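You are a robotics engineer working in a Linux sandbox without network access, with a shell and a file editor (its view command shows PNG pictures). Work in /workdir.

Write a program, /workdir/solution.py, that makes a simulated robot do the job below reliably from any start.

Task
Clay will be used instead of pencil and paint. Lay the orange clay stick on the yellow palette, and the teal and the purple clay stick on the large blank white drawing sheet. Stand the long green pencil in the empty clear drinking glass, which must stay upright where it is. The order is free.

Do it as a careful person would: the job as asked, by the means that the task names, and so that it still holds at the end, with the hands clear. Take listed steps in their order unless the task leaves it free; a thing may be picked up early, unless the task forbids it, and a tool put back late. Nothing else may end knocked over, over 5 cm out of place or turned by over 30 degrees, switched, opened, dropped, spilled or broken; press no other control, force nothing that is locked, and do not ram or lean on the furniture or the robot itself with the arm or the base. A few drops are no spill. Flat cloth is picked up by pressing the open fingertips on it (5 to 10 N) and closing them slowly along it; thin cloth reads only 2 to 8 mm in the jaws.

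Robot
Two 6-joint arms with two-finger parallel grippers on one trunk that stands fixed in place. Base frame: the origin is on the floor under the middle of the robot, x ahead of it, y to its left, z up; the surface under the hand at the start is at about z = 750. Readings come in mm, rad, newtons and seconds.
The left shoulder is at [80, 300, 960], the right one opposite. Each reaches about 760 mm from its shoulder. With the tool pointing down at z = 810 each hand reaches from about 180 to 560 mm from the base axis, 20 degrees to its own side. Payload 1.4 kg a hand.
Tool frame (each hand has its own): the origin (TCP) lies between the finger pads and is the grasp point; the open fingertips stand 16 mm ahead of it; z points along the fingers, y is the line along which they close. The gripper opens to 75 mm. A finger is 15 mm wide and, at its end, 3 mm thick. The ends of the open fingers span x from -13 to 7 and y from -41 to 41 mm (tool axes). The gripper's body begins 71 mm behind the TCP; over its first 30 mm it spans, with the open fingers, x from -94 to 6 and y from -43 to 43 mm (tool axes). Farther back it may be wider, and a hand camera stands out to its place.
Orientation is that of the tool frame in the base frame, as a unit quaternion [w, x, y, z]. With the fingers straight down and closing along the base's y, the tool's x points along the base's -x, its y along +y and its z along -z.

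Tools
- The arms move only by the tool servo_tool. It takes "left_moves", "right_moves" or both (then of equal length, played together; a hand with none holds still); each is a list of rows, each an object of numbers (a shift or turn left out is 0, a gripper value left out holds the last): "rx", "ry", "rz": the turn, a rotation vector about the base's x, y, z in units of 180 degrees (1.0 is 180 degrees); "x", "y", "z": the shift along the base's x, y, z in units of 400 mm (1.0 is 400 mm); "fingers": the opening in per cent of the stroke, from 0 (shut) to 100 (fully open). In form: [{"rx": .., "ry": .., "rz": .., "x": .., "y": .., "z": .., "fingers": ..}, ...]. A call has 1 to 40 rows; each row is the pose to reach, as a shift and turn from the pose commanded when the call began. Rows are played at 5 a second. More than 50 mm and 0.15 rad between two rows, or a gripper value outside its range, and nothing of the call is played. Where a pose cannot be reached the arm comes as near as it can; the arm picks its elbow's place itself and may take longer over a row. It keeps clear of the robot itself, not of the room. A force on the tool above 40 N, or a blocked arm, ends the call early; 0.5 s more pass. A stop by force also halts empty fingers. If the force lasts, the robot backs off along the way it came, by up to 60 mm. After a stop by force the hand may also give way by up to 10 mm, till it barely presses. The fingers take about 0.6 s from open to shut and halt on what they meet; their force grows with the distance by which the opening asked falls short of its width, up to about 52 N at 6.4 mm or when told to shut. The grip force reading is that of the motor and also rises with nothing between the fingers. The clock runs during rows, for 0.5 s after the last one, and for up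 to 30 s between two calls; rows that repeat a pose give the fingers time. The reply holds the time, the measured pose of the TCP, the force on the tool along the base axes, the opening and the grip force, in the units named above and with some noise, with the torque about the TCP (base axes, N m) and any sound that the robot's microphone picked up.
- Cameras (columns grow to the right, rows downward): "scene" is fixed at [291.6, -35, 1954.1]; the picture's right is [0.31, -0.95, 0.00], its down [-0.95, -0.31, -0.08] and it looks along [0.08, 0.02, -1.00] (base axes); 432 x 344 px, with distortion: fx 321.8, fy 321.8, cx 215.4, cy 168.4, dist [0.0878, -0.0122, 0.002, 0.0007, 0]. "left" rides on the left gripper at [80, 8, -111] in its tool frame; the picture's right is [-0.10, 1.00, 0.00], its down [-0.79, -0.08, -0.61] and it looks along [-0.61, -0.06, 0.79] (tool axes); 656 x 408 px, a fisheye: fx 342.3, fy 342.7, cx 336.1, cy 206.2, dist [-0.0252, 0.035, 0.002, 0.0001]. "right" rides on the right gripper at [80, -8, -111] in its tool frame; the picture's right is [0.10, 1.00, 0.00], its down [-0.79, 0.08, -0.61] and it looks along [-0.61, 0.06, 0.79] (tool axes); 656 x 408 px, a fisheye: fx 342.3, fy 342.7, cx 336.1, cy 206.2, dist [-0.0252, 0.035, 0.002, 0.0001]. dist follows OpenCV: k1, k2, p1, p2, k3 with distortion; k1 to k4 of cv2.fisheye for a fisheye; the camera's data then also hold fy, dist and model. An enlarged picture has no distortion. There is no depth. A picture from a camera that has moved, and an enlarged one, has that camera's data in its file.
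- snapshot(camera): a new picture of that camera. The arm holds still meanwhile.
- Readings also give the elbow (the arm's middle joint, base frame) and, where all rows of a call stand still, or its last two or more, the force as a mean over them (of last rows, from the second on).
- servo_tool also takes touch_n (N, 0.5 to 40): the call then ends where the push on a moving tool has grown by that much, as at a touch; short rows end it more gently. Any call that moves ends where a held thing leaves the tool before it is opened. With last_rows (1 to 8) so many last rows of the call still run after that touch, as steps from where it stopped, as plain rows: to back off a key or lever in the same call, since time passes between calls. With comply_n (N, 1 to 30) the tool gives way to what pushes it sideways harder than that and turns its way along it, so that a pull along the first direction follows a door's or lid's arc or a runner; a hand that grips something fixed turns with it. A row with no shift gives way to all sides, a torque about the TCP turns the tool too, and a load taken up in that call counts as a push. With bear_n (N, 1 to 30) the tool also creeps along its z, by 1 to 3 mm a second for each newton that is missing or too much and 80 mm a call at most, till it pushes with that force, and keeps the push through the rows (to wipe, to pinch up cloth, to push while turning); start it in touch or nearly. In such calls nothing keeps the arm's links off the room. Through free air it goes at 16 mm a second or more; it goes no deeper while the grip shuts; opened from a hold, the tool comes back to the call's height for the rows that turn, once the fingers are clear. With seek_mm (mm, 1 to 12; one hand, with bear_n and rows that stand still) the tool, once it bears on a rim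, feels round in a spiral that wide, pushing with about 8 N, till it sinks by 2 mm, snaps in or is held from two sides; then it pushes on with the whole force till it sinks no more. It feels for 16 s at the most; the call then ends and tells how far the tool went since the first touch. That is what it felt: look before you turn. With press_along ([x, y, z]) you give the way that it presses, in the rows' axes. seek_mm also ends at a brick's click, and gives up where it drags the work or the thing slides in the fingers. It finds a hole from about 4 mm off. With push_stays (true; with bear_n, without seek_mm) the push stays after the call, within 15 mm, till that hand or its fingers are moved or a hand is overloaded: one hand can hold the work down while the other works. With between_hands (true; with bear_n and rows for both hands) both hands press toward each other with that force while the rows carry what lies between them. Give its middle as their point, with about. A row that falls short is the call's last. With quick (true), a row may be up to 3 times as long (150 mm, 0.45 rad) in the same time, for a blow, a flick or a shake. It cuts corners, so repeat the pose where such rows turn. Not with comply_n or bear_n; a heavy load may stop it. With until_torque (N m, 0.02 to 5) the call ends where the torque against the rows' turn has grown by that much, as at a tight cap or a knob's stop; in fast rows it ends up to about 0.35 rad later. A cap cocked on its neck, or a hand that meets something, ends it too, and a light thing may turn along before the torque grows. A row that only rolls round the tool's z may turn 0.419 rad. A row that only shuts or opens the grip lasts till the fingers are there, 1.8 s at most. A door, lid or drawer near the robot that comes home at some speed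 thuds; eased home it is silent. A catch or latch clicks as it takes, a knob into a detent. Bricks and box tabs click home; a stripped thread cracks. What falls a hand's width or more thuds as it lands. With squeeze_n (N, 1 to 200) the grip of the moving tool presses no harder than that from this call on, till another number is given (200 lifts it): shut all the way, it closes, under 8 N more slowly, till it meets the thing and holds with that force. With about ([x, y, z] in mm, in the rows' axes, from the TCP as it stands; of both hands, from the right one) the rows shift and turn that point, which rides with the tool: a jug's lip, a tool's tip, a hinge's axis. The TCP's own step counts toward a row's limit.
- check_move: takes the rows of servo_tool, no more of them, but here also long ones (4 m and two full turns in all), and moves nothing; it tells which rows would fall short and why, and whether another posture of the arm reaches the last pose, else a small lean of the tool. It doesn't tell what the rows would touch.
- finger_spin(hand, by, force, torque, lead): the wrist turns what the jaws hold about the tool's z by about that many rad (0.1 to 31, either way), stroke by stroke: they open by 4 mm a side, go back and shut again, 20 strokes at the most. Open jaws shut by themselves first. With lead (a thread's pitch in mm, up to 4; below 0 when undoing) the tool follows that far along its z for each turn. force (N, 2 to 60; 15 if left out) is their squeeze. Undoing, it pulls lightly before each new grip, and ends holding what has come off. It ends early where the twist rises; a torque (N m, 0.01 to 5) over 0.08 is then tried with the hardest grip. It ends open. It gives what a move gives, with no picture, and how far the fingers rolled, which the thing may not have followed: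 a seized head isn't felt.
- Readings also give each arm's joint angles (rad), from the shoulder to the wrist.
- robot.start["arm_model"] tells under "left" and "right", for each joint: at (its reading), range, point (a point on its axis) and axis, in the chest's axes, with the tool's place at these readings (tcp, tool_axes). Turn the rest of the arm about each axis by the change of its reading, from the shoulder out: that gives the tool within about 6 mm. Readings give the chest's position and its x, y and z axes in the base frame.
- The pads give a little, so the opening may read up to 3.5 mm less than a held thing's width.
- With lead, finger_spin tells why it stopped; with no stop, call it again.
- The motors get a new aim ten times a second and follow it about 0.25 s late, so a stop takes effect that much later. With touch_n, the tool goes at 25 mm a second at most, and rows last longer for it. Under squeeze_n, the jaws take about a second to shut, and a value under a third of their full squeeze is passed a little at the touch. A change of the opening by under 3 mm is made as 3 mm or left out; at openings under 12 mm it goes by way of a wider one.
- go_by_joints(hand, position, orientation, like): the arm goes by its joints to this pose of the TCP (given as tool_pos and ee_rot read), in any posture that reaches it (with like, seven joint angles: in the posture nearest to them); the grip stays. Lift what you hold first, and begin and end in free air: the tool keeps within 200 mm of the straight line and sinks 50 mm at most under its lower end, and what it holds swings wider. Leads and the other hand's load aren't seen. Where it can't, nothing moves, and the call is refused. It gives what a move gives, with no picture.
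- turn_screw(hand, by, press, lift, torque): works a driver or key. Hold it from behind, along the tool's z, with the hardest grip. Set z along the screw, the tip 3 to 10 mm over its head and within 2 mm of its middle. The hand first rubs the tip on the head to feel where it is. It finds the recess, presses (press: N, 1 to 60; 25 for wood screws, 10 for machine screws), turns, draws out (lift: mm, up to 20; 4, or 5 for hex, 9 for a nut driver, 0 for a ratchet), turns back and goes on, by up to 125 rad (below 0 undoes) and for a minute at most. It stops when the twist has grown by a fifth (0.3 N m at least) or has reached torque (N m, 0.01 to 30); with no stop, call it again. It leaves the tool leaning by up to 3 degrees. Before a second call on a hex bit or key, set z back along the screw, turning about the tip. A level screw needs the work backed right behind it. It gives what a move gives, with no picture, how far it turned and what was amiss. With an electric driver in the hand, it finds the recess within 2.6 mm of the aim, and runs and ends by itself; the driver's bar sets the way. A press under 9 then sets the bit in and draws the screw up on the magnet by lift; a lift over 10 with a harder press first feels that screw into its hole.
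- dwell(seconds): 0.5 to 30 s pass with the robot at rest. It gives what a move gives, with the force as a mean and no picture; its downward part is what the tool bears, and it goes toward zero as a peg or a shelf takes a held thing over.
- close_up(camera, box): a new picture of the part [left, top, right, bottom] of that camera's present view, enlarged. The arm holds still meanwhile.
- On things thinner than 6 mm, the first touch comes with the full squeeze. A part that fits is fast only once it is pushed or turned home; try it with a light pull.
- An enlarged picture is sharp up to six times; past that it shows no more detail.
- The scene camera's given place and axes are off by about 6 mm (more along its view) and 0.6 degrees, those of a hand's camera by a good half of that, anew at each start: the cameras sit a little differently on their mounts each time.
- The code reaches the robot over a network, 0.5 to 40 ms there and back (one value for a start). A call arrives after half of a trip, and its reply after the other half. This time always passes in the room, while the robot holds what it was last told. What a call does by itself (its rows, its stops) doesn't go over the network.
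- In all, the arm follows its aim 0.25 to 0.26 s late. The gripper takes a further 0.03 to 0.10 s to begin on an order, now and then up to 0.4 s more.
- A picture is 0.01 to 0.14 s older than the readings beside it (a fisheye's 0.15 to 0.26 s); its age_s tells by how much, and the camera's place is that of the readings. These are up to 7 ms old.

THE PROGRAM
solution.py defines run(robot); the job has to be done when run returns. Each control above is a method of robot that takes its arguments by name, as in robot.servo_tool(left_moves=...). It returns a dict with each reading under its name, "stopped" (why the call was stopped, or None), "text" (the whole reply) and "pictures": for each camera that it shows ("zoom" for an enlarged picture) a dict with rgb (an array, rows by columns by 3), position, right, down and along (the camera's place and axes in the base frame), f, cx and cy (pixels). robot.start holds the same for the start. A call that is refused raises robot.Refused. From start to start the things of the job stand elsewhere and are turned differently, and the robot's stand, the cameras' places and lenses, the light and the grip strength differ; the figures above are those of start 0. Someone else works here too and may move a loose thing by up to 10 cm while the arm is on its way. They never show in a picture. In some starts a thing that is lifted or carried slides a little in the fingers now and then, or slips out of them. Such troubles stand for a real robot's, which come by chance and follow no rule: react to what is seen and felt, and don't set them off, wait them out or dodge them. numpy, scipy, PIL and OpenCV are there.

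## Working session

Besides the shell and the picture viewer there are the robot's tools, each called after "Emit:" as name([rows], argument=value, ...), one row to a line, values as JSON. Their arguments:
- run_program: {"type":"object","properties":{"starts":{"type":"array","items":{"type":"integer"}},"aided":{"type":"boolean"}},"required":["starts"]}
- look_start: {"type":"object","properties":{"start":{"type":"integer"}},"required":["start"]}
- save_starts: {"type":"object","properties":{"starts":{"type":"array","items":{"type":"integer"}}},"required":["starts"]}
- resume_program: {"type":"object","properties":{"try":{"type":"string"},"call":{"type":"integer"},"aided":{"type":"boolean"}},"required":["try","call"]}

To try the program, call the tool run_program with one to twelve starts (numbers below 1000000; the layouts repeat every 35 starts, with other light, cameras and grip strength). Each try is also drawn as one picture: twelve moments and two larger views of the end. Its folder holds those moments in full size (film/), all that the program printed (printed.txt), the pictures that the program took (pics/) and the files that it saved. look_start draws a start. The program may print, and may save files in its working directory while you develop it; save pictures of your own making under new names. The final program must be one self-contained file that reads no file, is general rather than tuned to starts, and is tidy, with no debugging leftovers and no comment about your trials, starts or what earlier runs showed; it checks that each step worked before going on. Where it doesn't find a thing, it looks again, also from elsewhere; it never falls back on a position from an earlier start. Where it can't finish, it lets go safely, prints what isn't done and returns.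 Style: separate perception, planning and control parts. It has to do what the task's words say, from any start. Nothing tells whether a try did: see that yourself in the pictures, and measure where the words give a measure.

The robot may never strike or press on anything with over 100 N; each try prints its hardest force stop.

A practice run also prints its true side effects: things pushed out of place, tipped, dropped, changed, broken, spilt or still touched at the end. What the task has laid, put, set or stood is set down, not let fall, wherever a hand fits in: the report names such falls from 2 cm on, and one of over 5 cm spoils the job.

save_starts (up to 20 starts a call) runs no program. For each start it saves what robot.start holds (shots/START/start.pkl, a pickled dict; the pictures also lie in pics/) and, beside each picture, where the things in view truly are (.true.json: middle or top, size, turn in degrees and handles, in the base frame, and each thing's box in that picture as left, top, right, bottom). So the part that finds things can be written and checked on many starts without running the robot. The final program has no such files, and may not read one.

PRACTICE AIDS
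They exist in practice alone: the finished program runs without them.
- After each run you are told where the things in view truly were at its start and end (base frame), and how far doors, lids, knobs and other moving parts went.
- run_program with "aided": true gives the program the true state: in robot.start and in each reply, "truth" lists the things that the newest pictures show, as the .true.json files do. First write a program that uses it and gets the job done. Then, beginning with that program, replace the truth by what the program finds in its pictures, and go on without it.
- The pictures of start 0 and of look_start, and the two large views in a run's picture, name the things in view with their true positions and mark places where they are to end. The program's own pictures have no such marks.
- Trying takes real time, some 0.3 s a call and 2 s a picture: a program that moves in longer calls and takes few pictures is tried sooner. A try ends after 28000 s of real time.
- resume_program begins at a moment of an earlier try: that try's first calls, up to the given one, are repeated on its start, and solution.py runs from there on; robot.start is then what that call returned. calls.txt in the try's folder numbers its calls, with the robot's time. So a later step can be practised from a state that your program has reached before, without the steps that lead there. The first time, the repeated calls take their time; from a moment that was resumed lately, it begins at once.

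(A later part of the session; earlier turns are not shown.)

```bash
cd /workdir && cat src/30_control.py src/40_task.py; cat dev/hook.py dev/pics.py dev/tr.py dev/build.sh
```

```text
# ---------------------------------------------------------------- control

FREE_STEP, CARRY_STEP, FINE_STEP, TURN_STEP = 32.0, 20.0, 8.0, 0.1
FEEL_STEP, LIGHT_TOUCH, FIRM_TOUCH = 3.0, 2.0, 4.5
STICK_SQUEEZE, PENCIL_SQUEEZE = 5.0, 20.0


class Link:
    """The connection to the robot, with its newest readings."""

    def __init__(self, robot):
        self.robot, self.readings = robot, robot.start

    def servo(self, **arguments):
        try:
            self.readings = self.robot.servo_tool(**arguments)
        except self.robot.Refused as refusal:
            raise Trouble(f"a move was refused: {refusal}") from refusal
        if self.readings["stopped"]:
            raise Trouble(f"a move was stopped: {self.readings['stopped']}")


def resampled(path, step):
    """The path in even steps that are short enough for rows, beginning with its first pose."""
    effort = np.maximum(norm(np.diff(path.p, axis=0)) / step, norm(path[1:].turn_from(path[:-1])) / TURN_STEP)
    along = np.r_[0, np.cumsum(effort + 1e-4)]
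    marks = np.linspace(0, along[-1], int(np.ceil(along[-1])) + 1)
    return Pose(np.stack([np.interp(marks, along, values) for values in path.p.T], -1),
                Slerp(along, Rotation.from_matrix(path.R))(marks).as_matrix())


class Hand:
    """Moves one hand. The soft arm lags behind its commands, so every move is reckoned from the measured pose."""

    def __init__(self, link, name):
        self.link, self.name, self.arm = link, name, Arm(link.robot.start, name)
        self.load = None

    @property
    def pose(self):
        w, x, y, z = self.link.readings[f"{self.name}_ee_rot"]
        return Pose(np.array(self.link.readings[f"{self.name}_tool_pos"], float),
                    Rotation.from_quat([x, y, z, w]).as_matrix())

    @property
    def gap(self):
        return self.link.readings[f"{self.name}_finger_gap"]

    @property
    def outline(self):
        return self.arm.hand_balls(self.gap, self.load)

    def balls(self, in_tool):
        return self.arm.balls(self.arm.posture(self.pose), in_tool)

    def holds(self, bar):
        return 2.5 < self.gap < max(bar.size[1:]) + 5

    def _play(self, rows, **options):
        self.link.servo(**{f"{self.name}_moves": rows}, **options)
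        if self.load and not self.holds(self.load):
            raise Trouble("the load has left the fingers")

    def follow(self, path, step=None):
        poses = resampled(Pose.joined(self.pose, path), step or (CARRY_STEP if self.load else FREE_STEP))
        for first in range(0, len(poses.p) - 1, 40):
            part = poses[first + 1:first + 41]
            values = np.hstack([(part.p - poses.p[first]) / 400, part.turn_from(poses[first]) / np.pi])
            self._play([dict(zip(("x", "y", "z", "rx", "ry", "rz"), row)) for row in values.tolist()])

    def shift(self, shift):
        self.follow(self.pose.shifted(shift), FINE_STEP)

    def is_at(self, goal, tolerance):
        return norm(goal.p - self.pose.p) < tolerance and norm(goal.turn_from(self.pose)) < tolerance / 80

    def settle(self, goal, tolerance=2.5):
        """Go straight to a pose nearby, and correct what friction leaves."""
        for _ in range(4):
            if self.is_at(goal, tolerance):
                return
            self.follow(goal, FINE_STEP)
        if not self.is_at(goal, 12):
            raise Trouble("the hand does not get to its place")

    def touch_down(self, goal, press):
        """Sink onto whatever lies at about the goal, till the command is so many mm ahead of the hand.

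        Returns how far above the goal the hand was stopped.
        """
        self.settle(goal.shifted(10 * UP), 3.5)
        pressed = 0.0
        while pressed < press + np.clip(self.pose.p[2] - goal.p[2] - 1, 0, 7):
            before = self.pose.p
            if before[2] < goal.p[2] - 22:
                raise Trouble("nothing bears the hand")
            self.shift(-FEEL_STEP * UP + (0.0 if pressed else 0.5) * (goal.p - before) * LEVEL)
            sunk = before[2] - self.pose.p[2]
            pressed = pressed + FEEL_STEP - max(sunk, 0) if sunk < FEEL_STEP / 2 else 0.0
        height = self.pose.p[2] - goal.p[2]
        self.shift(pressed * UP)
        return height

    def lift(self):
        self.settle(self.pose.shifted(CARRY_HEIGHT * UP), 7)

    def rise_to(self, z):
        """Creep up till the hand is no lower than that."""
        for _ in range(4):
            if self.pose.p[2] < z:
                self.shift(2.0 * UP)

    def set_opening(self, opening):
        self.load = None
        self._play([{"fingers": 100 * min(opening / FULL_OPENING, 1.0)}])

    def grip(self, load):
        squeeze = PENCIL_SQUEEZE if load.size == PENCIL_SIZE else STICK_SQUEEZE
        for _ in range(4):
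            before = self.gap
            self._play([{"fingers": 0.0}], squeeze_n=squeeze)
            if before - self.gap < 1.0:
                break
        if not self.holds(load):
            raise Trouble("the fingers did not get hold of it")
        self.load = load


# ---------------------------------------------------------------- the job

NAMES = {"orange": "orange clay stick", "teal": "teal clay stick", "purple": "purple clay stick", "green": "pencil"}
MOST_ROUNDS = 18


class Job:
    """Looks, picks the next thing, brings it to its goal, and looks again, till all is seen to be done."""

    def __init__(self, robot):
        link = Link(robot)
        self.hands = {name: Hand(link, name) for name in HANDS}
        self.eyes = Eyes(robot, list(self.hands.values()))
        self.scene = None
        self.pick = None
        self.sightings = {}
        self.fallen = set()

    def planner(self, hand):
        other, = (other for other in self.hands.values() if other is not hand)
        return Planner(hand.arm, other.balls(HAND_HULL), self.eyes.overview.position, self.scene)

    def travel(self, hand, goal):
        legs = self.planner(hand).route(hand.pose, goal, hand.outline, 4.0 if hand.load else 0.0)
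        if not legs:
            raise Trouble("there is no clear way")
        for leg in legs:
            if norm(np.ptp(leg.p, axis=0)) > 3 or norm(leg[-1].turn_from(leg[0])) > 0.03:
                hand.follow(leg)
        if not hand.is_at(goal, 35):
            raise Trouble("the hand did not arrive")

    # Looking

    def stand_clear(self, points):
        """Park the arms where they hide few of the points."""
        for hand in self.hands.values():
            planner = self.planner(hand)
            park = planner.park(points, hand.outline)
            parked = hand.pose.p[2] > PARK_HEIGHT - 25 and norm((hand.pose.p - hand.arm.base) * LEVEL) < 230
            if park and not (parked and planner.hiding(hand.pose, points) <= planner.hiding(park.pose, points)):
                self.travel(hand, park.pose)

    def survey(self):
        """Look at the places of the things, and at the whole table if that does not show them all."""
        table, rims = (TopView(*WORKSPACE, z, 1.25) for z in (TABLE_Z + STICK_SIZE[2] / 2, TABLE_Z + GLASS_HEIGHT))
        everywhere = self.eyes.workspace()
        for wanted in ([everywhere[self.scene.covers(everywhere)]] if self.scene else []) + [everywhere]:
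            for _ in range(3):
                wanted = wanted[~table.sees(wanted)]
                if len(wanted) < 3:
                    break
                self.stand_clear(wanted)
                for picture in self.eyes.close_ups(wanted):
                    table.add(picture)
                    rims.add(picture)
                if table.sees(wanted).sum() < 3:
                    break
            scene = Scene.read(table, rims, self.eyes.overview.position)
            if scene.complete or self.holder():
                break
        self.scene = scene.filled_in(self.scene, self.sightings)

    def search_by_hand(self, colour):
        """Look over the table with the hands' cameras for a bar that the scene camera does not show."""
        for hand in self.hands.values():
            hand.set_opening(FULL_OPENING)
            lookouts = self.planner(hand).lookouts()
            for index in range(len(lookouts.p)):
                self.travel(hand, lookouts[index])
                ahead = (hand.pose.p - 130 * hand.pose.R[:, 0]) * LEVEL + (TABLE_Z + STICK_SIZE[2] / 2) * UP
                bar = find_bar(TopView.around(ahead, 260, 1.25, self.eyes.from_hand(hand)), colour)
                if bar:
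                    self.sightings[colour] = bar
                    return
        raise Trouble(f"the {NAMES[colour]} is not to be seen")

    def sight(self, hand, pick):
        """The pick, moved to where the hand's camera shows its bar."""
        expected = pick.bar.centre * LEVEL + (pick.surface + pick.bar.size[2] / 2) * UP
        view = TopView.around(expected, 130, 0.8, self.eyes.from_hand(hand))
        bar = find_bar(view, pick.colour, 0.2, pick.pose.to_base(PINCH) if pick.colour == "green" else None)
        if not bar:
            self.sightings.pop(pick.colour, None)
            raise Trouble(f"the {NAMES[pick.colour]} is not where it was")
        return replace(pick, bar=replace(bar.facing(pick.bar.axis), size=pick.bar.size))

    def check_glass(self):
        """Make sure, as far as the arms leave it in view, that the glass is still where the plans have it."""
        glass = self.scene.glass
        view = TopView.around(glass.rim, 150, 1.0, self.eyes.close_up(glass.rim, 4))
        found = find_glass(view)
        if norm(found.foot - glass.foot) > 12 if found else view.sees(glass.rim_points()).mean() > 0.9:
            raise Trouble("the glass is not where it was")

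    def recalibrate(self, shift):
        self.eyes.shift = self.eyes.shift + shift * LEVEL
        self.scene = self.scene.shifted(shift * LEVEL)

    # Picking

    def undone(self):
        return [colour for colour in GOALS if colour in self.fallen or not self.scene.is_done(colour)]

    def holder(self):
        return next((hand for hand in self.hands.values() if hand.load), None)

    def choose(self):
        """The easiest pick. The pencil comes late, as it makes the glass a bigger obstacle."""
        best = None
        for colour, hand in product(self.undone(), self.hands.values()):
            if colour in self.scene.bars and self.scene.has_goal(colour):
                handicap = 8.0 if colour == "green" else 0.0
                pick = self.planner(hand).best_pick(colour, (best.cost if best else np.inf) - handicap)
                best = replace(pick, cost=pick.cost + handicap) if pick else best
        return best

    def approach(self, hand, pick):
        """Hover over the bar and see it from there. A great difference may be a move or the scene camera's error."""
        hand.set_opening(pick.grip.opening + 20)
        self.travel(hand, hover(pick.pose, HIGH_HOVER))
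        seen = self.sight(hand, pick)
        shift = (seen.pose.p - pick.pose.p) * LEVEL
        tolerance = np.clip(pick.clearance - 12, 10, 16 if self.eyes.shift.any() else 30)
        if norm(shift) < tolerance and seen.bar.axis @ pick.bar.axis > np.cos(0.2):
            self.check_glass()
            return seen
        self.sightings[pick.colour] = seen.bar
        self.stand_clear(pick.bar.points())
        again = find_bar(TopView.around(pick.bar.centre, 200, 1.25, self.eyes.close_up(pick.bar.centre, 2.5)), pick.colour)
        if again and norm(again.centre - pick.bar.centre) < 4 and norm(shift) < 45:
            self.recalibrate(shift)
        raise Trouble(f"the {NAMES[pick.colour]} lies elsewhere than expected")

    def fetch(self, planned):
        hand = self.hands[planned.hand]
        pick = self.approach(hand, planned)
        hand.set_opening(pick.grip.opening)
        for _ in range(4):
            hand.settle(hover(pick.pose, LOW_HOVER), 4)
            aimed, pick = pick, self.sight(hand, pick)
            if norm(pick.pose.p - aimed.pose.p) > 20:
                raise Trouble(f"the {NAMES[pick.colour]} has moved")
            felt = self.sight(hand, replace(pick, surface=pick.surface + hand.touch_down(pick.pose, FIRM_TOUCH)))
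            if felt.is_met_at(hand.pose):
                break
            pick = replace(felt, surface=pick.surface if felt.surface > planned.surface + 7 else felt.surface)
        else:
            raise Trouble(f"the fingers do not get round the {NAMES[pick.colour]}")
        self.recalibrate(felt.pose.p - planned.pose.p)
        if pick.colour != "green":
            hand.rise_to(felt.pose.p[2] + 1)
        self.pick = felt
        self.sightings.pop(pick.colour, None)
        hand.grip(pick.grip.load(pick.bar.size))
        hand.lift()

    # Putting down

    def set_down(self, hand, pose):
        hand.touch_down(pose, LIGHT_TOUCH)
        hand.set_opening(hand.gap + 18)
        hand.lift()

    def lay_stick(self, hand):
        goal = GOALS[self.pick.colour]
        spot = self.planner(hand).spot(self.pick, self.scene.areas[goal])
        if not spot:
            raise Trouble(f"no spot on the {goal} is within reach")
        self.travel(hand, spot.pose.shifted((CARRY_HEIGHT - 8) * UP))
        stick = hand.load.in_base(spot.pose)
        view = TopView.around(stick.centre, 70, 1.0, self.eyes.from_hand(hand))
        if not is_free(view, stick, self.pick.colour):
            raise Trouble(f"the spot on the {goal} has changed")
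        self.check_glass()
        self.set_down(hand, spot.pose)

    def measure_pencil(self, hand):
        """Correct the held pencil's direction and the glass's place by one picture that shows both."""
        glass, pencil = self.scene.glass, hand.load.in_base(hand.pose)
        picture = self.eyes.close_up(glass.rim, 5)
        view = TopView.around(glass.rim, 110, 0.8, picture)
        found = find_glass(view, 0.45)
        if norm(found.foot - glass.foot) > 10 if found else view.sees(glass.rim_points()).mean() > 0.5:
            raise Trouble("the glass is not where it was")
        end = find_pencil_end(picture, pencil)
        if end is None:
            raise Trouble("the pencil's low end is not to be seen")
        held_at = pencil.at(-abs(self.pick.grip.slide))
        axis = unit(end - held_at)
        hand.load = Bar(held_at + axis * abs(self.pick.grip.slide), axis, pencil.size).in_tool(hand.pose)
        self.scene = replace(self.scene, glass=found or glass)

    def stand_pencil(self, hand):
        plan = self.planner(hand).insertion(hand.load)
        if not plan:
            raise Trouble("the pencil can't be brought over the glass")
        self.check_glass()
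        self.travel(hand, plan.look.above(hand.load, self.scene.glass).shifted(15 * UP))
        for _ in range(5):
            hand.settle(plan.look.above(hand.load, self.scene.glass), 4)
            self.measure_pencil(hand)
            if norm((hand.load.in_base(hand.pose).at(PENCIL_SIZE[0] / 2) - self.scene.glass.rim) * LEVEL) < 7:
                break
        else:
            raise Trouble("the pencil does not come to rest over the glass")
        above, seated = plan.lower.above(hand.load, self.scene.glass), plan.lower.seated(hand.load, self.scene.glass)
        hand.settle(above, 4)
        try:
            for share in (0.35, 0.7):
                hand.settle(above.shifted(share * (seated.p - above.p)), 5)
            if hand.touch_down(seated, LIGHT_TOUCH) > 25:
                raise Trouble("the pencil does not reach the bottom of the glass")
        except Trouble:
            self.drop_lost_load(hand)
            hand.follow(above, FINE_STEP)
            raise
        hand.set_opening(PENCIL_RELEASE)
        self.scene = replace(self.scene, pencil_stands=True)
        hand.follow(withdrawn(hand.pose), FINE_STEP)

    # The whole

    def drop_lost_load(self, hand):
        if hand.load and not hand.holds(hand.load):
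            hand.load = None
            if self.pick.colour != "green":
                self.fallen.add(self.pick.colour)

    def recover(self):
        """After trouble, bring the hands off the table."""
        for hand in self.hands.values():
            self.drop_lost_load(hand)
            if hand.pose.p[2] < TABLE_Z + CARRY_HEIGHT:
                if not hand.load:
                    hand.set_opening(hand.gap + 12)
                hand.lift()

    def advance(self):
        """Bring one thing to its goal."""
        if not self.holder():
            pick = self.choose()
            missing = [colour for colour in self.undone() if colour not in self.scene.bars]
            if missing and (not pick or pick.colour == "green"):
                return self.search_by_hand(missing[0])
            if not pick:
                raise Trouble("no grip is within reach")
            self.fetch(pick)
        (self.stand_pencil if self.pick.colour == "green" else self.lay_stick)(self.holder())
        self.fallen.discard(self.pick.colour)

    def work(self):
        for hand in self.hands.values():
            hand.follow(hand.pose.shifted(max(PARK_HEIGHT - hand.pose.p[2], 0) * UP))
        for _ in range(MOST_ROUNDS):
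            try:
                self.recover()
                self.survey()
                if not self.holder() and not self.undone():
                    return
                self.advance()
            except Trouble as trouble:
                print(f"Looking again, as {trouble}.")

    def wind_up(self):
        """Put back what is still held, take the hands away, and tell what is not done."""
        try:
            self.recover()
            hand = self.holder()
            if hand:
                self.travel(hand, self.pick.pose.shifted(CARRY_HEIGHT * UP))
                self.set_down(hand, self.pick.pose)
            self.stand_clear(self.scene.landmarks())
        except Trouble as trouble:
            print(f"Could not clear away, as {trouble}.")
        for colour in self.undone():
            print(f"Not done: the {NAMES[colour]} has not been seen at the {GOALS[colour]}.")


def run(robot):
    job = Job(robot)
    job.work()
    job.wind_up()


# ---- dev hook (not in the final file)
import pickle as _pk, time as _tm, functools as _ft, traceback as _tb
_T=[]; _LOG=[]; _D=[0]
def _f(v):
    if isinstance(v,Pose):
        if v.p.ndim>1: return f"path->{_f(v[-1])}"
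        z=v.R[:,2]; return f"P{np.round(v.p,1).tolist()}tilt{np.degrees(np.arccos(-z[2])):.0f}"
    if isinstance(v,Pick): g=v.grip; return f"Pick({v.colour},{v.hand},cost{v.cost:.1f},c{v.clearance:.0f},{_f(v.bar)},s{g.slide:.0f} p{np.degrees(g.pitch):.0f} r{np.degrees(g.roll):.0f} o{g.opening:.0f} surf{v.surface:.1f})"
    if isinstance(v,Bar): return f"Bar{np.round(v.centre,1).tolist()}{np.round(v.axis,2).tolist()}"
    if isinstance(v,Vessel): return f"V{np.round(v.foot[:2],1).tolist()}"
    if isinstance(v,Hand): return v.name
    if isinstance(v,Goal): return f"Goal({v.cost:.1f},{_f(v.pose)})"
    if isinstance(v,Insertion): return f"Ins({v.cost:.1f} look{np.degrees(v.look.azimuth):.0f}{np.round(np.degrees(v.look.lean[:2]))} low{np.degrees(v.lower.azimuth):.0f}{np.round(np.degrees(v.lower.lean[:2]))})"
    if isinstance(v,Scene): return ' '.join([f"{k[:2]}{np.round(b.centre[:2]).tolist()}" for k,b in v.bars.items()]+[f"{k[:2]}{np.round(a.middle[:2]).tolist()}" for k,a in v.areas.items()]+[_f(v.glass),*map(_f,v.jugs),f"stands={v.pencil_stands}"])
    if isinstance(v,np.ndarray): return str(np.round(v,1).tolist()) if v.size<7 else f"arr{v.shape}"
    if isinstance(v,(float,np.floating)): return f"{v:.1f}"
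    if v is None or isinstance(v,(str,int,bool,np.bool_)): return str(v)
    return type(v).__name__
def _say(s): _T.append(f"{len(_LOG):3} "+' '*_D[0]+s)
def _wrap(fn,name,after=None,skip=1):
    @_ft.wraps(fn)
    def w(*a,**k):
        _say(f"{name}({', '.join(map(_f,a[skip:]))})"); _D[0]+=1; n=len(_T)
        try: r=fn(*a,**k)
        except Trouble as e: _say(f"!! {e}"); raise
        finally: _D[0]-=1
        s=(_f(r) if r is not None else '')+(' '+after(*a) if after else '')
        if len(_T)==n: _T[-1]+=' = '+s
        elif s: _say(f" = {s}")
        return r
    return w
for _c,_ns in ((Job,'travel stand_clear search_by_hand sight check_glass recalibrate choose fetch set_down lay_stick stand_pencil wind_up nudge'),(Hand,'settle touch_down rise_to'),(Planner,'')):
    for _n in _ns.split():
        if hasattr(_c,_n): setattr(_c,_n,_wrap(getattr(_c,_n),_n))
Job.survey=_wrap(Job.survey,'survey',lambda j:_f(j.scene))
Job.measure_pencil=_wrap(Job.measure_pencil,'measure',lambda j,h:f"{_f(h.load)} low {_f(h.load.in_base(h.pose).at(93.5))} {_f(j.scene.glass)}")
Hand.grip=_wrap(Hand.grip,'grip',lambda h,l:f"gap {h.gap} F {h.link.readings[h.name+'_gripper_force']}")
Hand.set_opening=_wrap(Hand.set_opening,'open',lambda h,l:f"gap {h.gap}")
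Hand.follow=_wrap(Hand.follow,'.',lambda h,p,*a:f"err{_f(h.pose.p-np.reshape(p.p,(-1,3))[-1])} at z{h.pose.p[2]} F{h.link.readings[h.name+'_wrist_force']} gap {h.gap}")
find_pencil_end=_wrap(find_pencil_end,'find_end')
class _Proxy:
    def __init__(s,r): s._r=r; s.start=r.start; s.Refused=r.Refused
    def __getattr__(s,n):
        def call(**k):
            r=getattr(s._r,n)(**k); c={a:b for a,b in r.items() if a!='pictures'}
            c['pictures']={a:{x:y for x,y in p.items() if x!='rgb'} for a,p in (r.get('pictures') or {}).items()}
            _LOG.append((n,k,c)); return r
        return call
_run=run
def run(robot):
    t=_tm.time()
    try: _run(_Proxy(robot))
    except Exception: _T.append(_tb.format_exc()); print(_T[-1][-700:])
    finally:
        open('trace.txt','w').write('\n'.join(_T)); _pk.dump(_LOG,open('log.pkl','wb')); print(f"calls {len(_LOG)} real {_tm.time()-t:.0f}s")
"""pictures of a run by call index (as in trace.txt)"""
import glob,pickle,cv2,numpy as np,sys
def run(suffix):
    d=sorted(glob.glob('/workdir/runs/*'+suffix))[-1]; L=pickle.load(open(d+'/log.pkl','rb'))
    fs=[f for f in sorted(glob.glob(d+'/pics/*.png'),key=lambda f:int(f.split('/')[-1].split('_')[0])) if not f.split('/')[-1].startswith('000')]
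    idx=[i for i,l in enumerate(L) if l[2]['pictures']]; assert len(idx)==len(fs),(len(idx),len(fs))
    def pic(i):
        p=dict(list(L[i][2]['pictures'].values())[0]); p['rgb']=cv2.imread(fs[idx.index(i)])[...,::-1].copy(); return p
    def state(i): return next(l[2] for l in L[i::-1] if l[0]=='servo_tool')
    return L,pic,state
if __name__=='__main__':
    from show import tile
    ims=[];lab=[]
    for a in sys.argv[3:]:
        s,ii=a.split(':'); L,pic,_=run(s)
        for i in ii.split(','): ims.append(pic(int(i))['rgb'][...,::-1].copy()); lab.append(f'{s[-7:]}:{i}')
    tile(ims,int(sys.argv[1]),int(sys.argv[2]),labels=lab)
import sys,re,glob
d=sorted(glob.glob('runs/*'+sys.argv[1]))[-1]; a,b=(int(sys.argv[2]),int(sys.argv[3])) if len(sys.argv)>3 else (0,9999); dots=len(sys.argv)>4
for l in open(d+'/trace.txt'):
    l=l.rstrip()
    m=re.match(r'\s*(\d+) ',l)
    if m and not a<=int(m[1])<=b: continue
    if not dots and re.match(r'\s*\d+ +(\.\(|settle|open|rise|check_glass\(\) = $|stand_clear|fetch|set_down)',l): continue
    l=re.sub(r'sight\(\w+, Pick\(.*?surf([\d.]+)\)\) = Pick\(.*?(Bar.*?\].*?\]).*',r'sight@\1 = \2',l)
    print(l.replace(', ',',')[:200])
#!/bin/sh
cd /workdir; cat src/*.py > solution.py; [ "$1" = dev ] && cat dev/hook.py >> solution.py; python -c "import solution" && wc -l solution.py; rm -rf __pycache__
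```

```bash
cd /workdir && python dev/tr.py 007_start22 130 190; python dev/pics.py 3 330 007_start22:150 007_start34:182 007_start10:171 007_start21:75,83,88; python dev/tr.py 007_start21 40 110
```

```text
134    = 2.1
137 survey()
137   travel(left,P[238.1,188.6,985.0]tilt0)
143  =  or[379.0,37.0] te[269.0,358.0] pu[225.0,482.0] gr[473.0,283.0] pa[371.0,27.0] sh[215.0,407.0] V[537.5,383.8] V[680.9,168.3] stands=False
143 choose() = Pick(green,left,cost12.1,c65,Bar[472.5,282.8,755.0][0.99,-0.12,-0.0],s-62 p32 r0 o34 surf750.0)
144  travel(left,P[366.4,295.8,838.6]tilt32)
145  sight@750.0 = Bar[467.2,286.8,753.5][0.99,-0.13,-0.0]
146  check_glass() =
150  sight(left,Pick(green,left,cost12.1,c65,Bar[467.2,286.8,753.5][0.99,-0.13,-0.0],s-62 p32 r0 o34 surf750.0))
151   !! the pencil is not where it was
151  !! the pencil is not where it was
151 survey()
151   travel(left,P[238.1,188.6,985.0]tilt0)
157  =  or[379.0,37.0] te[269.0,358.0] pu[226.0,482.0] gr[473.0,283.0] pa[371.0,27.0] sh[215.0,407.0] V[537.5,383.8] V[680.9,168.3] stands=False
157 choose() = Pick(green,left,cost12.1,c65,Bar[472.5,282.8,755.0][0.99,-0.12,-0.0],s-62 p32 r0 o34 surf750.0)
158  travel(left,P[366.4,295.8,838.6]tilt32)
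159  sight@750.0 = Bar[465.7,287.3,753.5][0.99,-0.13,-0.0]
160  check_glass() =
164  sight(left,Pick(green,left,cost12.1,c65,Bar[465.7,287.3,753.5][0.99,-0.13,-0.0],s-62 p32 r0 o34 surf750.0))
165   !! the pencil is not where it was
165  !! the pencil is not where it was
165 survey()
165   travel(left,P[238.1,188.6,985.0]tilt0)
171  =  or[379.0,37.0] te[269.0,358.0] pu[225.0,482.0] gr[473.0,283.0] pa[371.0,27.0] sh[215.0,407.0] V[537.5,383.8] V[681.0,168.4] stands=False
171 choose() = Pick(green,left,cost12.1,c65,Bar[472.6,282.8,755.0][0.99,-0.12,-0.0],s-62 p32 r0 o34 surf750.0)
172  travel(left,P[366.4,295.8,838.6]tilt32)
173  sight@750.0 = Bar[465.4,287.4,753.5][0.99,-0.13,-0.0]
174  check_glass() =
177  sight(left,Pick(green,left,cost12.1,c65,Bar[465.4,287.4,753.5][0.99,-0.13,-0.0],s-62 p32 r0 o34 surf750.0))
178   !! the pencil is not where it was
178  !! the pencil is not where it was
180 survey()
180   travel(left,P[238.1,188.6,985.0]tilt0)
186  =  or[379.0,37.0] te[269.0,358.0] pu[225.0,482.0] gr[473.0,283.0] pa[371.0,27.0] sh[215.0,407.0] V[537.5,383.8] V[680.9,168.2] stands=False
186 choose() = Pick(green,left,cost12.1,c65,Bar[472.6,282.8,755.0][0.99,-0.12,-0.0],s-62 p32 r0 o34 surf750.0)
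187  travel(left,P[366.4,295.8,838.6]tilt32)
188  sight@750.0 = Bar[465.9,287.5,753.5][0.99,-0.13,-0.0]
189  check_glass() =
 46    = 1.8
 49 survey()
 49   travel(left,P[270.0,299.8,985.0]tilt0)
 57  =  or[516.0,-181.0] te[628.0,49.0] pu[489.0,170.0] gr[406.0,-81.0] pa[325.0,-318.0] sh[444.0,119.0] V[547.5,-128.8] V[612.6,-386.6] stands=False
 57 choose() = Pick(teal,left,cost1.9,c74,Bar[628.3,48.6,755.0][0.77,-0.63,-0.0],s0 p40 r0 o45 surf750.0)
 58  travel(left,P[586.3,83.1,832.4]tilt40)
 59  sight@750.0 = Bar[639.6,29.9,755.0][0.78,-0.63,-0.0]
 60   travel(left,P[270.0,299.8,985.0]tilt0)
 62  recalibrate([11.2,-18.7,0.0]) =
 62  !! the teal clay stick lies elsewhere than expected
 62 survey()
 69  =  te[640.0,30.0] or[527.0,-199.0] pu[501.0,152.0] gr[418.0,-100.0] pa[336.0,-336.0] sh[455.0,101.0] V[558.8,-147.5] V[623.8,-405.3] stands=False
 69 choose() = Pick(teal,left,cost2.3,c69,Bar[639.6,29.9,755.0][0.77,-0.64,-0.0],s-8 p40 r0 o45 surf750.0)
 70  travel(left,P[591.4,69.5,832.4]tilt40)
 71  sight@750.0 = Bar[635.6,34.5,755.0][0.78,-0.63,-0.0]
 72  check_glass() =
 75  sight@750.0 = Bar[628.2,38.2,755.0][0.79,-0.61,-0.0]
 76  touch_down(P[614.4,48.8,766.8]tilt40,4.5)
 83   = 8.8
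 83  sight@758.8 = Bar[618.1,50.4,763.8][0.8,-0.6,0.0]
 88  sight@750.0 = Bar[637.9,36.2,755.0][0.8,-0.59,-0.0]
 89  !! the teal clay stick has moved
 91 survey()
 91   travel(left,P[270.0,299.8,985.0]tilt0)
 99  =  te[640.0,30.0] or[527.0,-199.0] pu[500.0,152.0] gr[418.0,-100.0] pa[336.0,-336.0] sh[455.0,101.0] V[558.8,-147.5] V[623.9,-405.2] stands=False
 99 choose() = Pick(teal,left,cost2.3,c69,Bar[639.5,29.9,755.0][0.77,-0.64,-0.0],s-8 p40 r0 o45 surf750.0)
100  travel(left,P[591.4,69.6,832.4]tilt40)
101  sight@750.0 = Bar[637.1,32.3,755.0][0.78,-0.62,-0.0]
102  check_glass() =
105  sight@750.0 = Bar[628.3,38.4,755.0][0.8,-0.6,-0.0]
106  touch_down(P[614.4,48.8,766.8]tilt40,4.5)
```

View /workdir/viz/a.png

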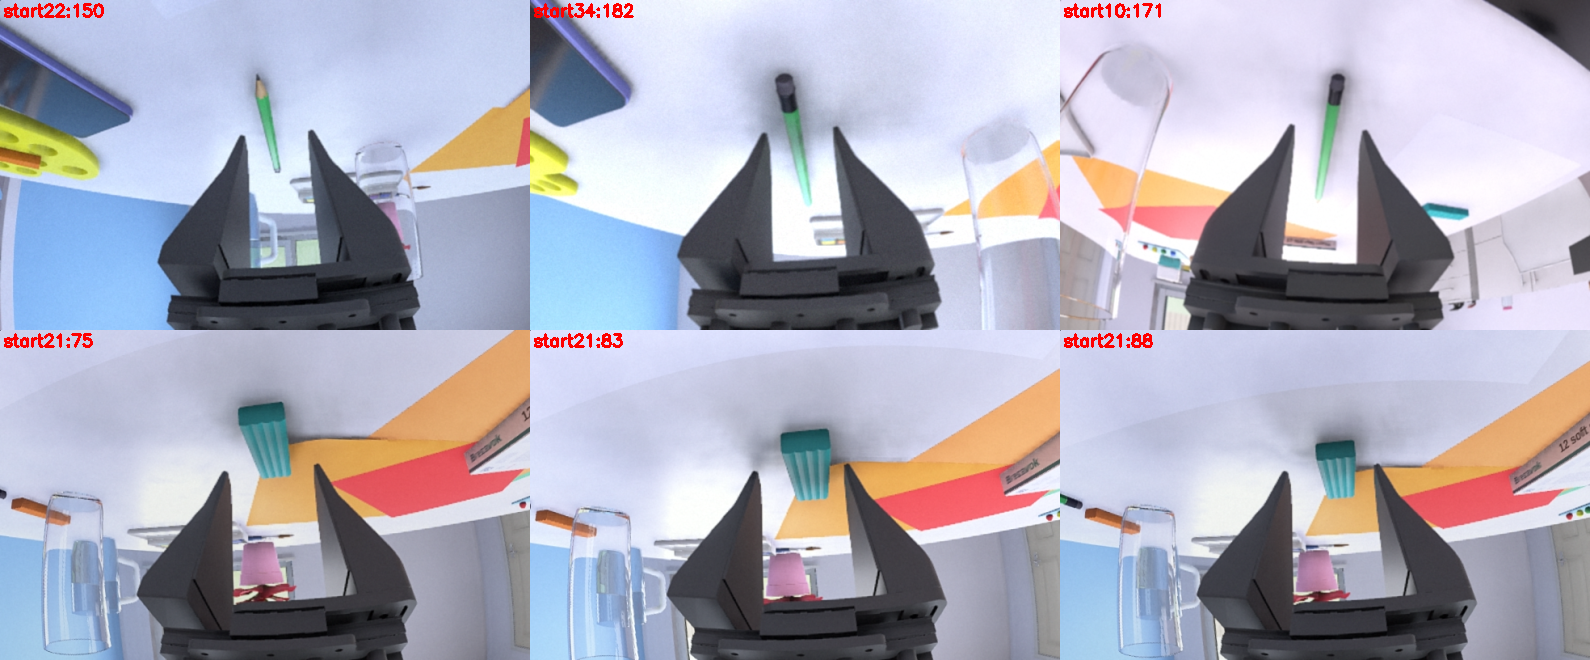

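```bash
cd /workdir && python dev/tr.py 007_start21 70 92 d; python dev/tr.py 007_start34 165 185 d | cut -c1-170
```

```text
 70  travel(left,P[591.4,69.5,832.4]tilt40)
 70   .(path->P[591.4,69.5,832.4]tilt40) =  err[-2.8,5.2,3.8] at z836.2 F[-1.9,1.8,0.0] gap 64.8
 71  sight@750.0 = Bar[635.6,34.5,755.0][0.78,-0.63,-0.0]
 72  check_glass() =
 73  open(45.0) =  gap 45.8
 74  settle(P[615.0,51.0,789.5]tilt40,4)
 74   .(P[615.0,51.0,789.5]tilt40,8.0) =  err[0.9,0.4,1.5] at z791.0 F[-9.3,4.0,1.1] gap 45.8
 75  sight@750.0 = Bar[628.2,38.2,755.0][0.79,-0.61,-0.0]
 76  touch_down(P[614.4,48.8,766.8]tilt40,4.5)
 76   settle(P[614.4,48.8,776.8]tilt40,3.5)
 76    .(P[614.4,48.8,776.8]tilt40,8.0) =  err[-0.9,-0.8,1.3] at z778.1 F[-5.9,2.6,2.4] gap 45.8
 77   .(P[614.0,48.4,775.1]tilt39,8.0) =  err[-0.2,0.1,1.6] at z776.7 F[-8.1,3.7,1.9] gap 45.9
 78   .(P[613.8,48.5,773.7]tilt39,8.0) =  err[0.0,-0.1,2.8] at z776.5 F[-8.0,4.0,3.1] gap 45.8
 79   .(P[613.8,48.4,773.5]tilt39,8.0) =  err[0.2,0.2,2.7] at z776.2 F[-8.6,4.3,4.3] gap 45.9
 80   .(P[614.0,48.6,773.2]tilt39,8.0) =  err[-0.2,-0.4,2.8] at z776.0 F[-9.3,3.9,5.8] gap 45.9
 81   .(P[613.8,48.2,773.0]tilt39,8.0) =  err[0.0,0.0,2.6] at z775.6 F[-10.1,5.1,5.3] gap 45.9
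 82   .(P[613.8,48.2,788.1]tilt39,8.0) =  err[0.5,0.3,-11.0] at z777.1 F[2.0,-0.4,0.5] gap 45.9
 83   = 8.8
 83  sight@758.8 = Bar[618.1,50.4,763.8][0.8,-0.6,0.0]
 84  settle(P[597.0,66.3,789.5]tilt40,4)
 84   .(P[597.0,66.3,789.5]tilt40,8.0) =  err[-0.0,-4.8,-11.3] at z778.2 F[10.3,-4.0,-2.6] gap 45.8
 85   .(P[597.0,66.3,789.5]tilt40,8.0) =  err[-1.1,1.9,-4.0] at z785.5 F[6.0,-2.7,-2.6] gap 45.8
 86   .(P[597.0,66.3,789.5]tilt40,8.0) =  err[-2.0,2.4,-3.0] at z786.5 F[5.1,-2.5,-1.6] gap 45.8
 87   .(P[597.0,66.3,789.5]tilt40,8.0) =  err[-2.6,1.2,-2.7] at z786.8 F[0.2,-0.1,-2.6] gap 45.8
 88  sight@750.0 = Bar[637.9,36.2,755.0][0.8,-0.59,-0.0]
 89  !! the teal clay stick has moved
 89 open(57.8) =  gap 57.8
 90 settle(P[594.5,67.5,826.9]tilt39,7)
 90  .(P[594.5,67.5,826.9]tilt39,8.0) =  err[1.1,0.2,-1.0] at z825.9 F[0.3,0.4,-2.7] gap 57.8
 91 survey()
 91  stand_clear(arr(232,3))
 91   travel(left,P[270.0,299.8,985.0]tilt0)
 91    .(path->P[270.0,299.8,985.0]tilt0) =  err[6.0,-2.6,13.0] at z998.0 F[-0.3,-2.6,-0.3] gap 57.8
168  =  gr[504.0,276.0] or[446.0,-4.0] te[290.0,395.0] pu[223.0,500.0] pa[446.0,-35.0] sh[237.0,424.0] V[471.2,408.8] V[711.6,168.3] stands=False
168 choose() = Pick(green,left,cost10.4,c55,Bar[503.8,276.1,755.0][1.0,0.01,0.0],s-62 p32 r0 o34 surf750.0)
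168 fetch(Pick(green,left,cost10.4,c55,Bar[503.8,276.1,755.0][1.0,0.01,0.0],s-62 p32 r0 o34 surf750.0))
168  open(54.0) =  gap 53.6
169  travel(left,P[396.8,274.9,838.6]tilt32)
169   .(path->P[396.8,274.9,838.6]tilt32) =  err[-2.0,-2.7,3.1] at z841.7 F[-3.7,0.4,1.6] gap 53.6
170  sight@750.0 = Bar[505.1,274.7,753.5][1.0,-0.03,-0.0]
171  check_glass() =
172  open(34.0) =  gap 34.8
173  settle(P[427.8,276.8,791.2]tilt32,4)
173   .(P[427.8,276.8,791.2]tilt32,8.0) =  err[-2.2,1.6,-0.7] at z790.5 F[-1.6,-0.8,1.3] gap 34.8
174  sight@750.0 = Bar[503.1,271.4,753.5][1.0,-0.04,-0.0]
175  touch_down(P[433.3,274.2,767.3]tilt32,4.5)
175   settle(P[433.3,274.2,777.3]tilt32,3.5)
175    .(P[433.3,274.2,777.3]tilt32,8.0) =  err[-1.2,2.0,-1.2] at z776.1 F[-4.3,-0.1,2.0] gap 34.8
176   .(P[432.7,275.2,773.1]tilt32,8.0) =  err[0.0,0.4,2.6] at z775.7 F[-7.1,-0.2,5.9] gap 34.8
177   .(P[432.7,275.6,772.7]tilt32,8.0) =  err[0.1,0.3,2.7] at z775.4 F[-7.4,-0.3,8.1] gap 34.8
178   .(P[432.8,275.9,772.4]tilt32,8.0) =  err[-0.2,-0.1,2.4] at z774.8 F[-7.2,1.5,8.4] gap 34.6
179   .(P[432.6,275.8,771.8]tilt32,8.0) =  err[0.0,-0.1,2.5] at z774.3 F[-9.2,0.5,12.3] gap 34.6
180   .(P[432.6,275.7,771.3]tilt32,8.0) =  err[0.2,0.2,2.8] at z774.1 F[-9.4,0.7,15.0] gap 34.6
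181   .(P[432.8,275.9,787.1]tilt32,8.0) =  err[1.6,0.0,-10.4] at z776.7 F[-0.8,-0.1,0.6] gap 34.8
182   = 6.8
182  sight(left,Pick(green,left,cost10.4,c55,Bar[503.1,271.4,753.5][1.0,-0.04,-0.0],s-62 p32 r0 o34 surf756.8))
183   !! the pencil is not where it was
183  !! the pencil is not where it was
183 open(46.8) =  gap 46.8
184 settle(P[436.2,275.5,816.4]tilt32,7)
184  .(P[436.2,275.5,816.4]tilt32,8.0) =  err[-3.3,-0.4,-7.5] at z808.9 F[-0.6,0.3,-3.2] gap 46.8
185  .(P[436.2,275.5,816.4]tilt32,8.0) =  err[0.5,-0.7,0.5] at z816.9 F[-1.6,0.0,-1.1] gap 46.8
```

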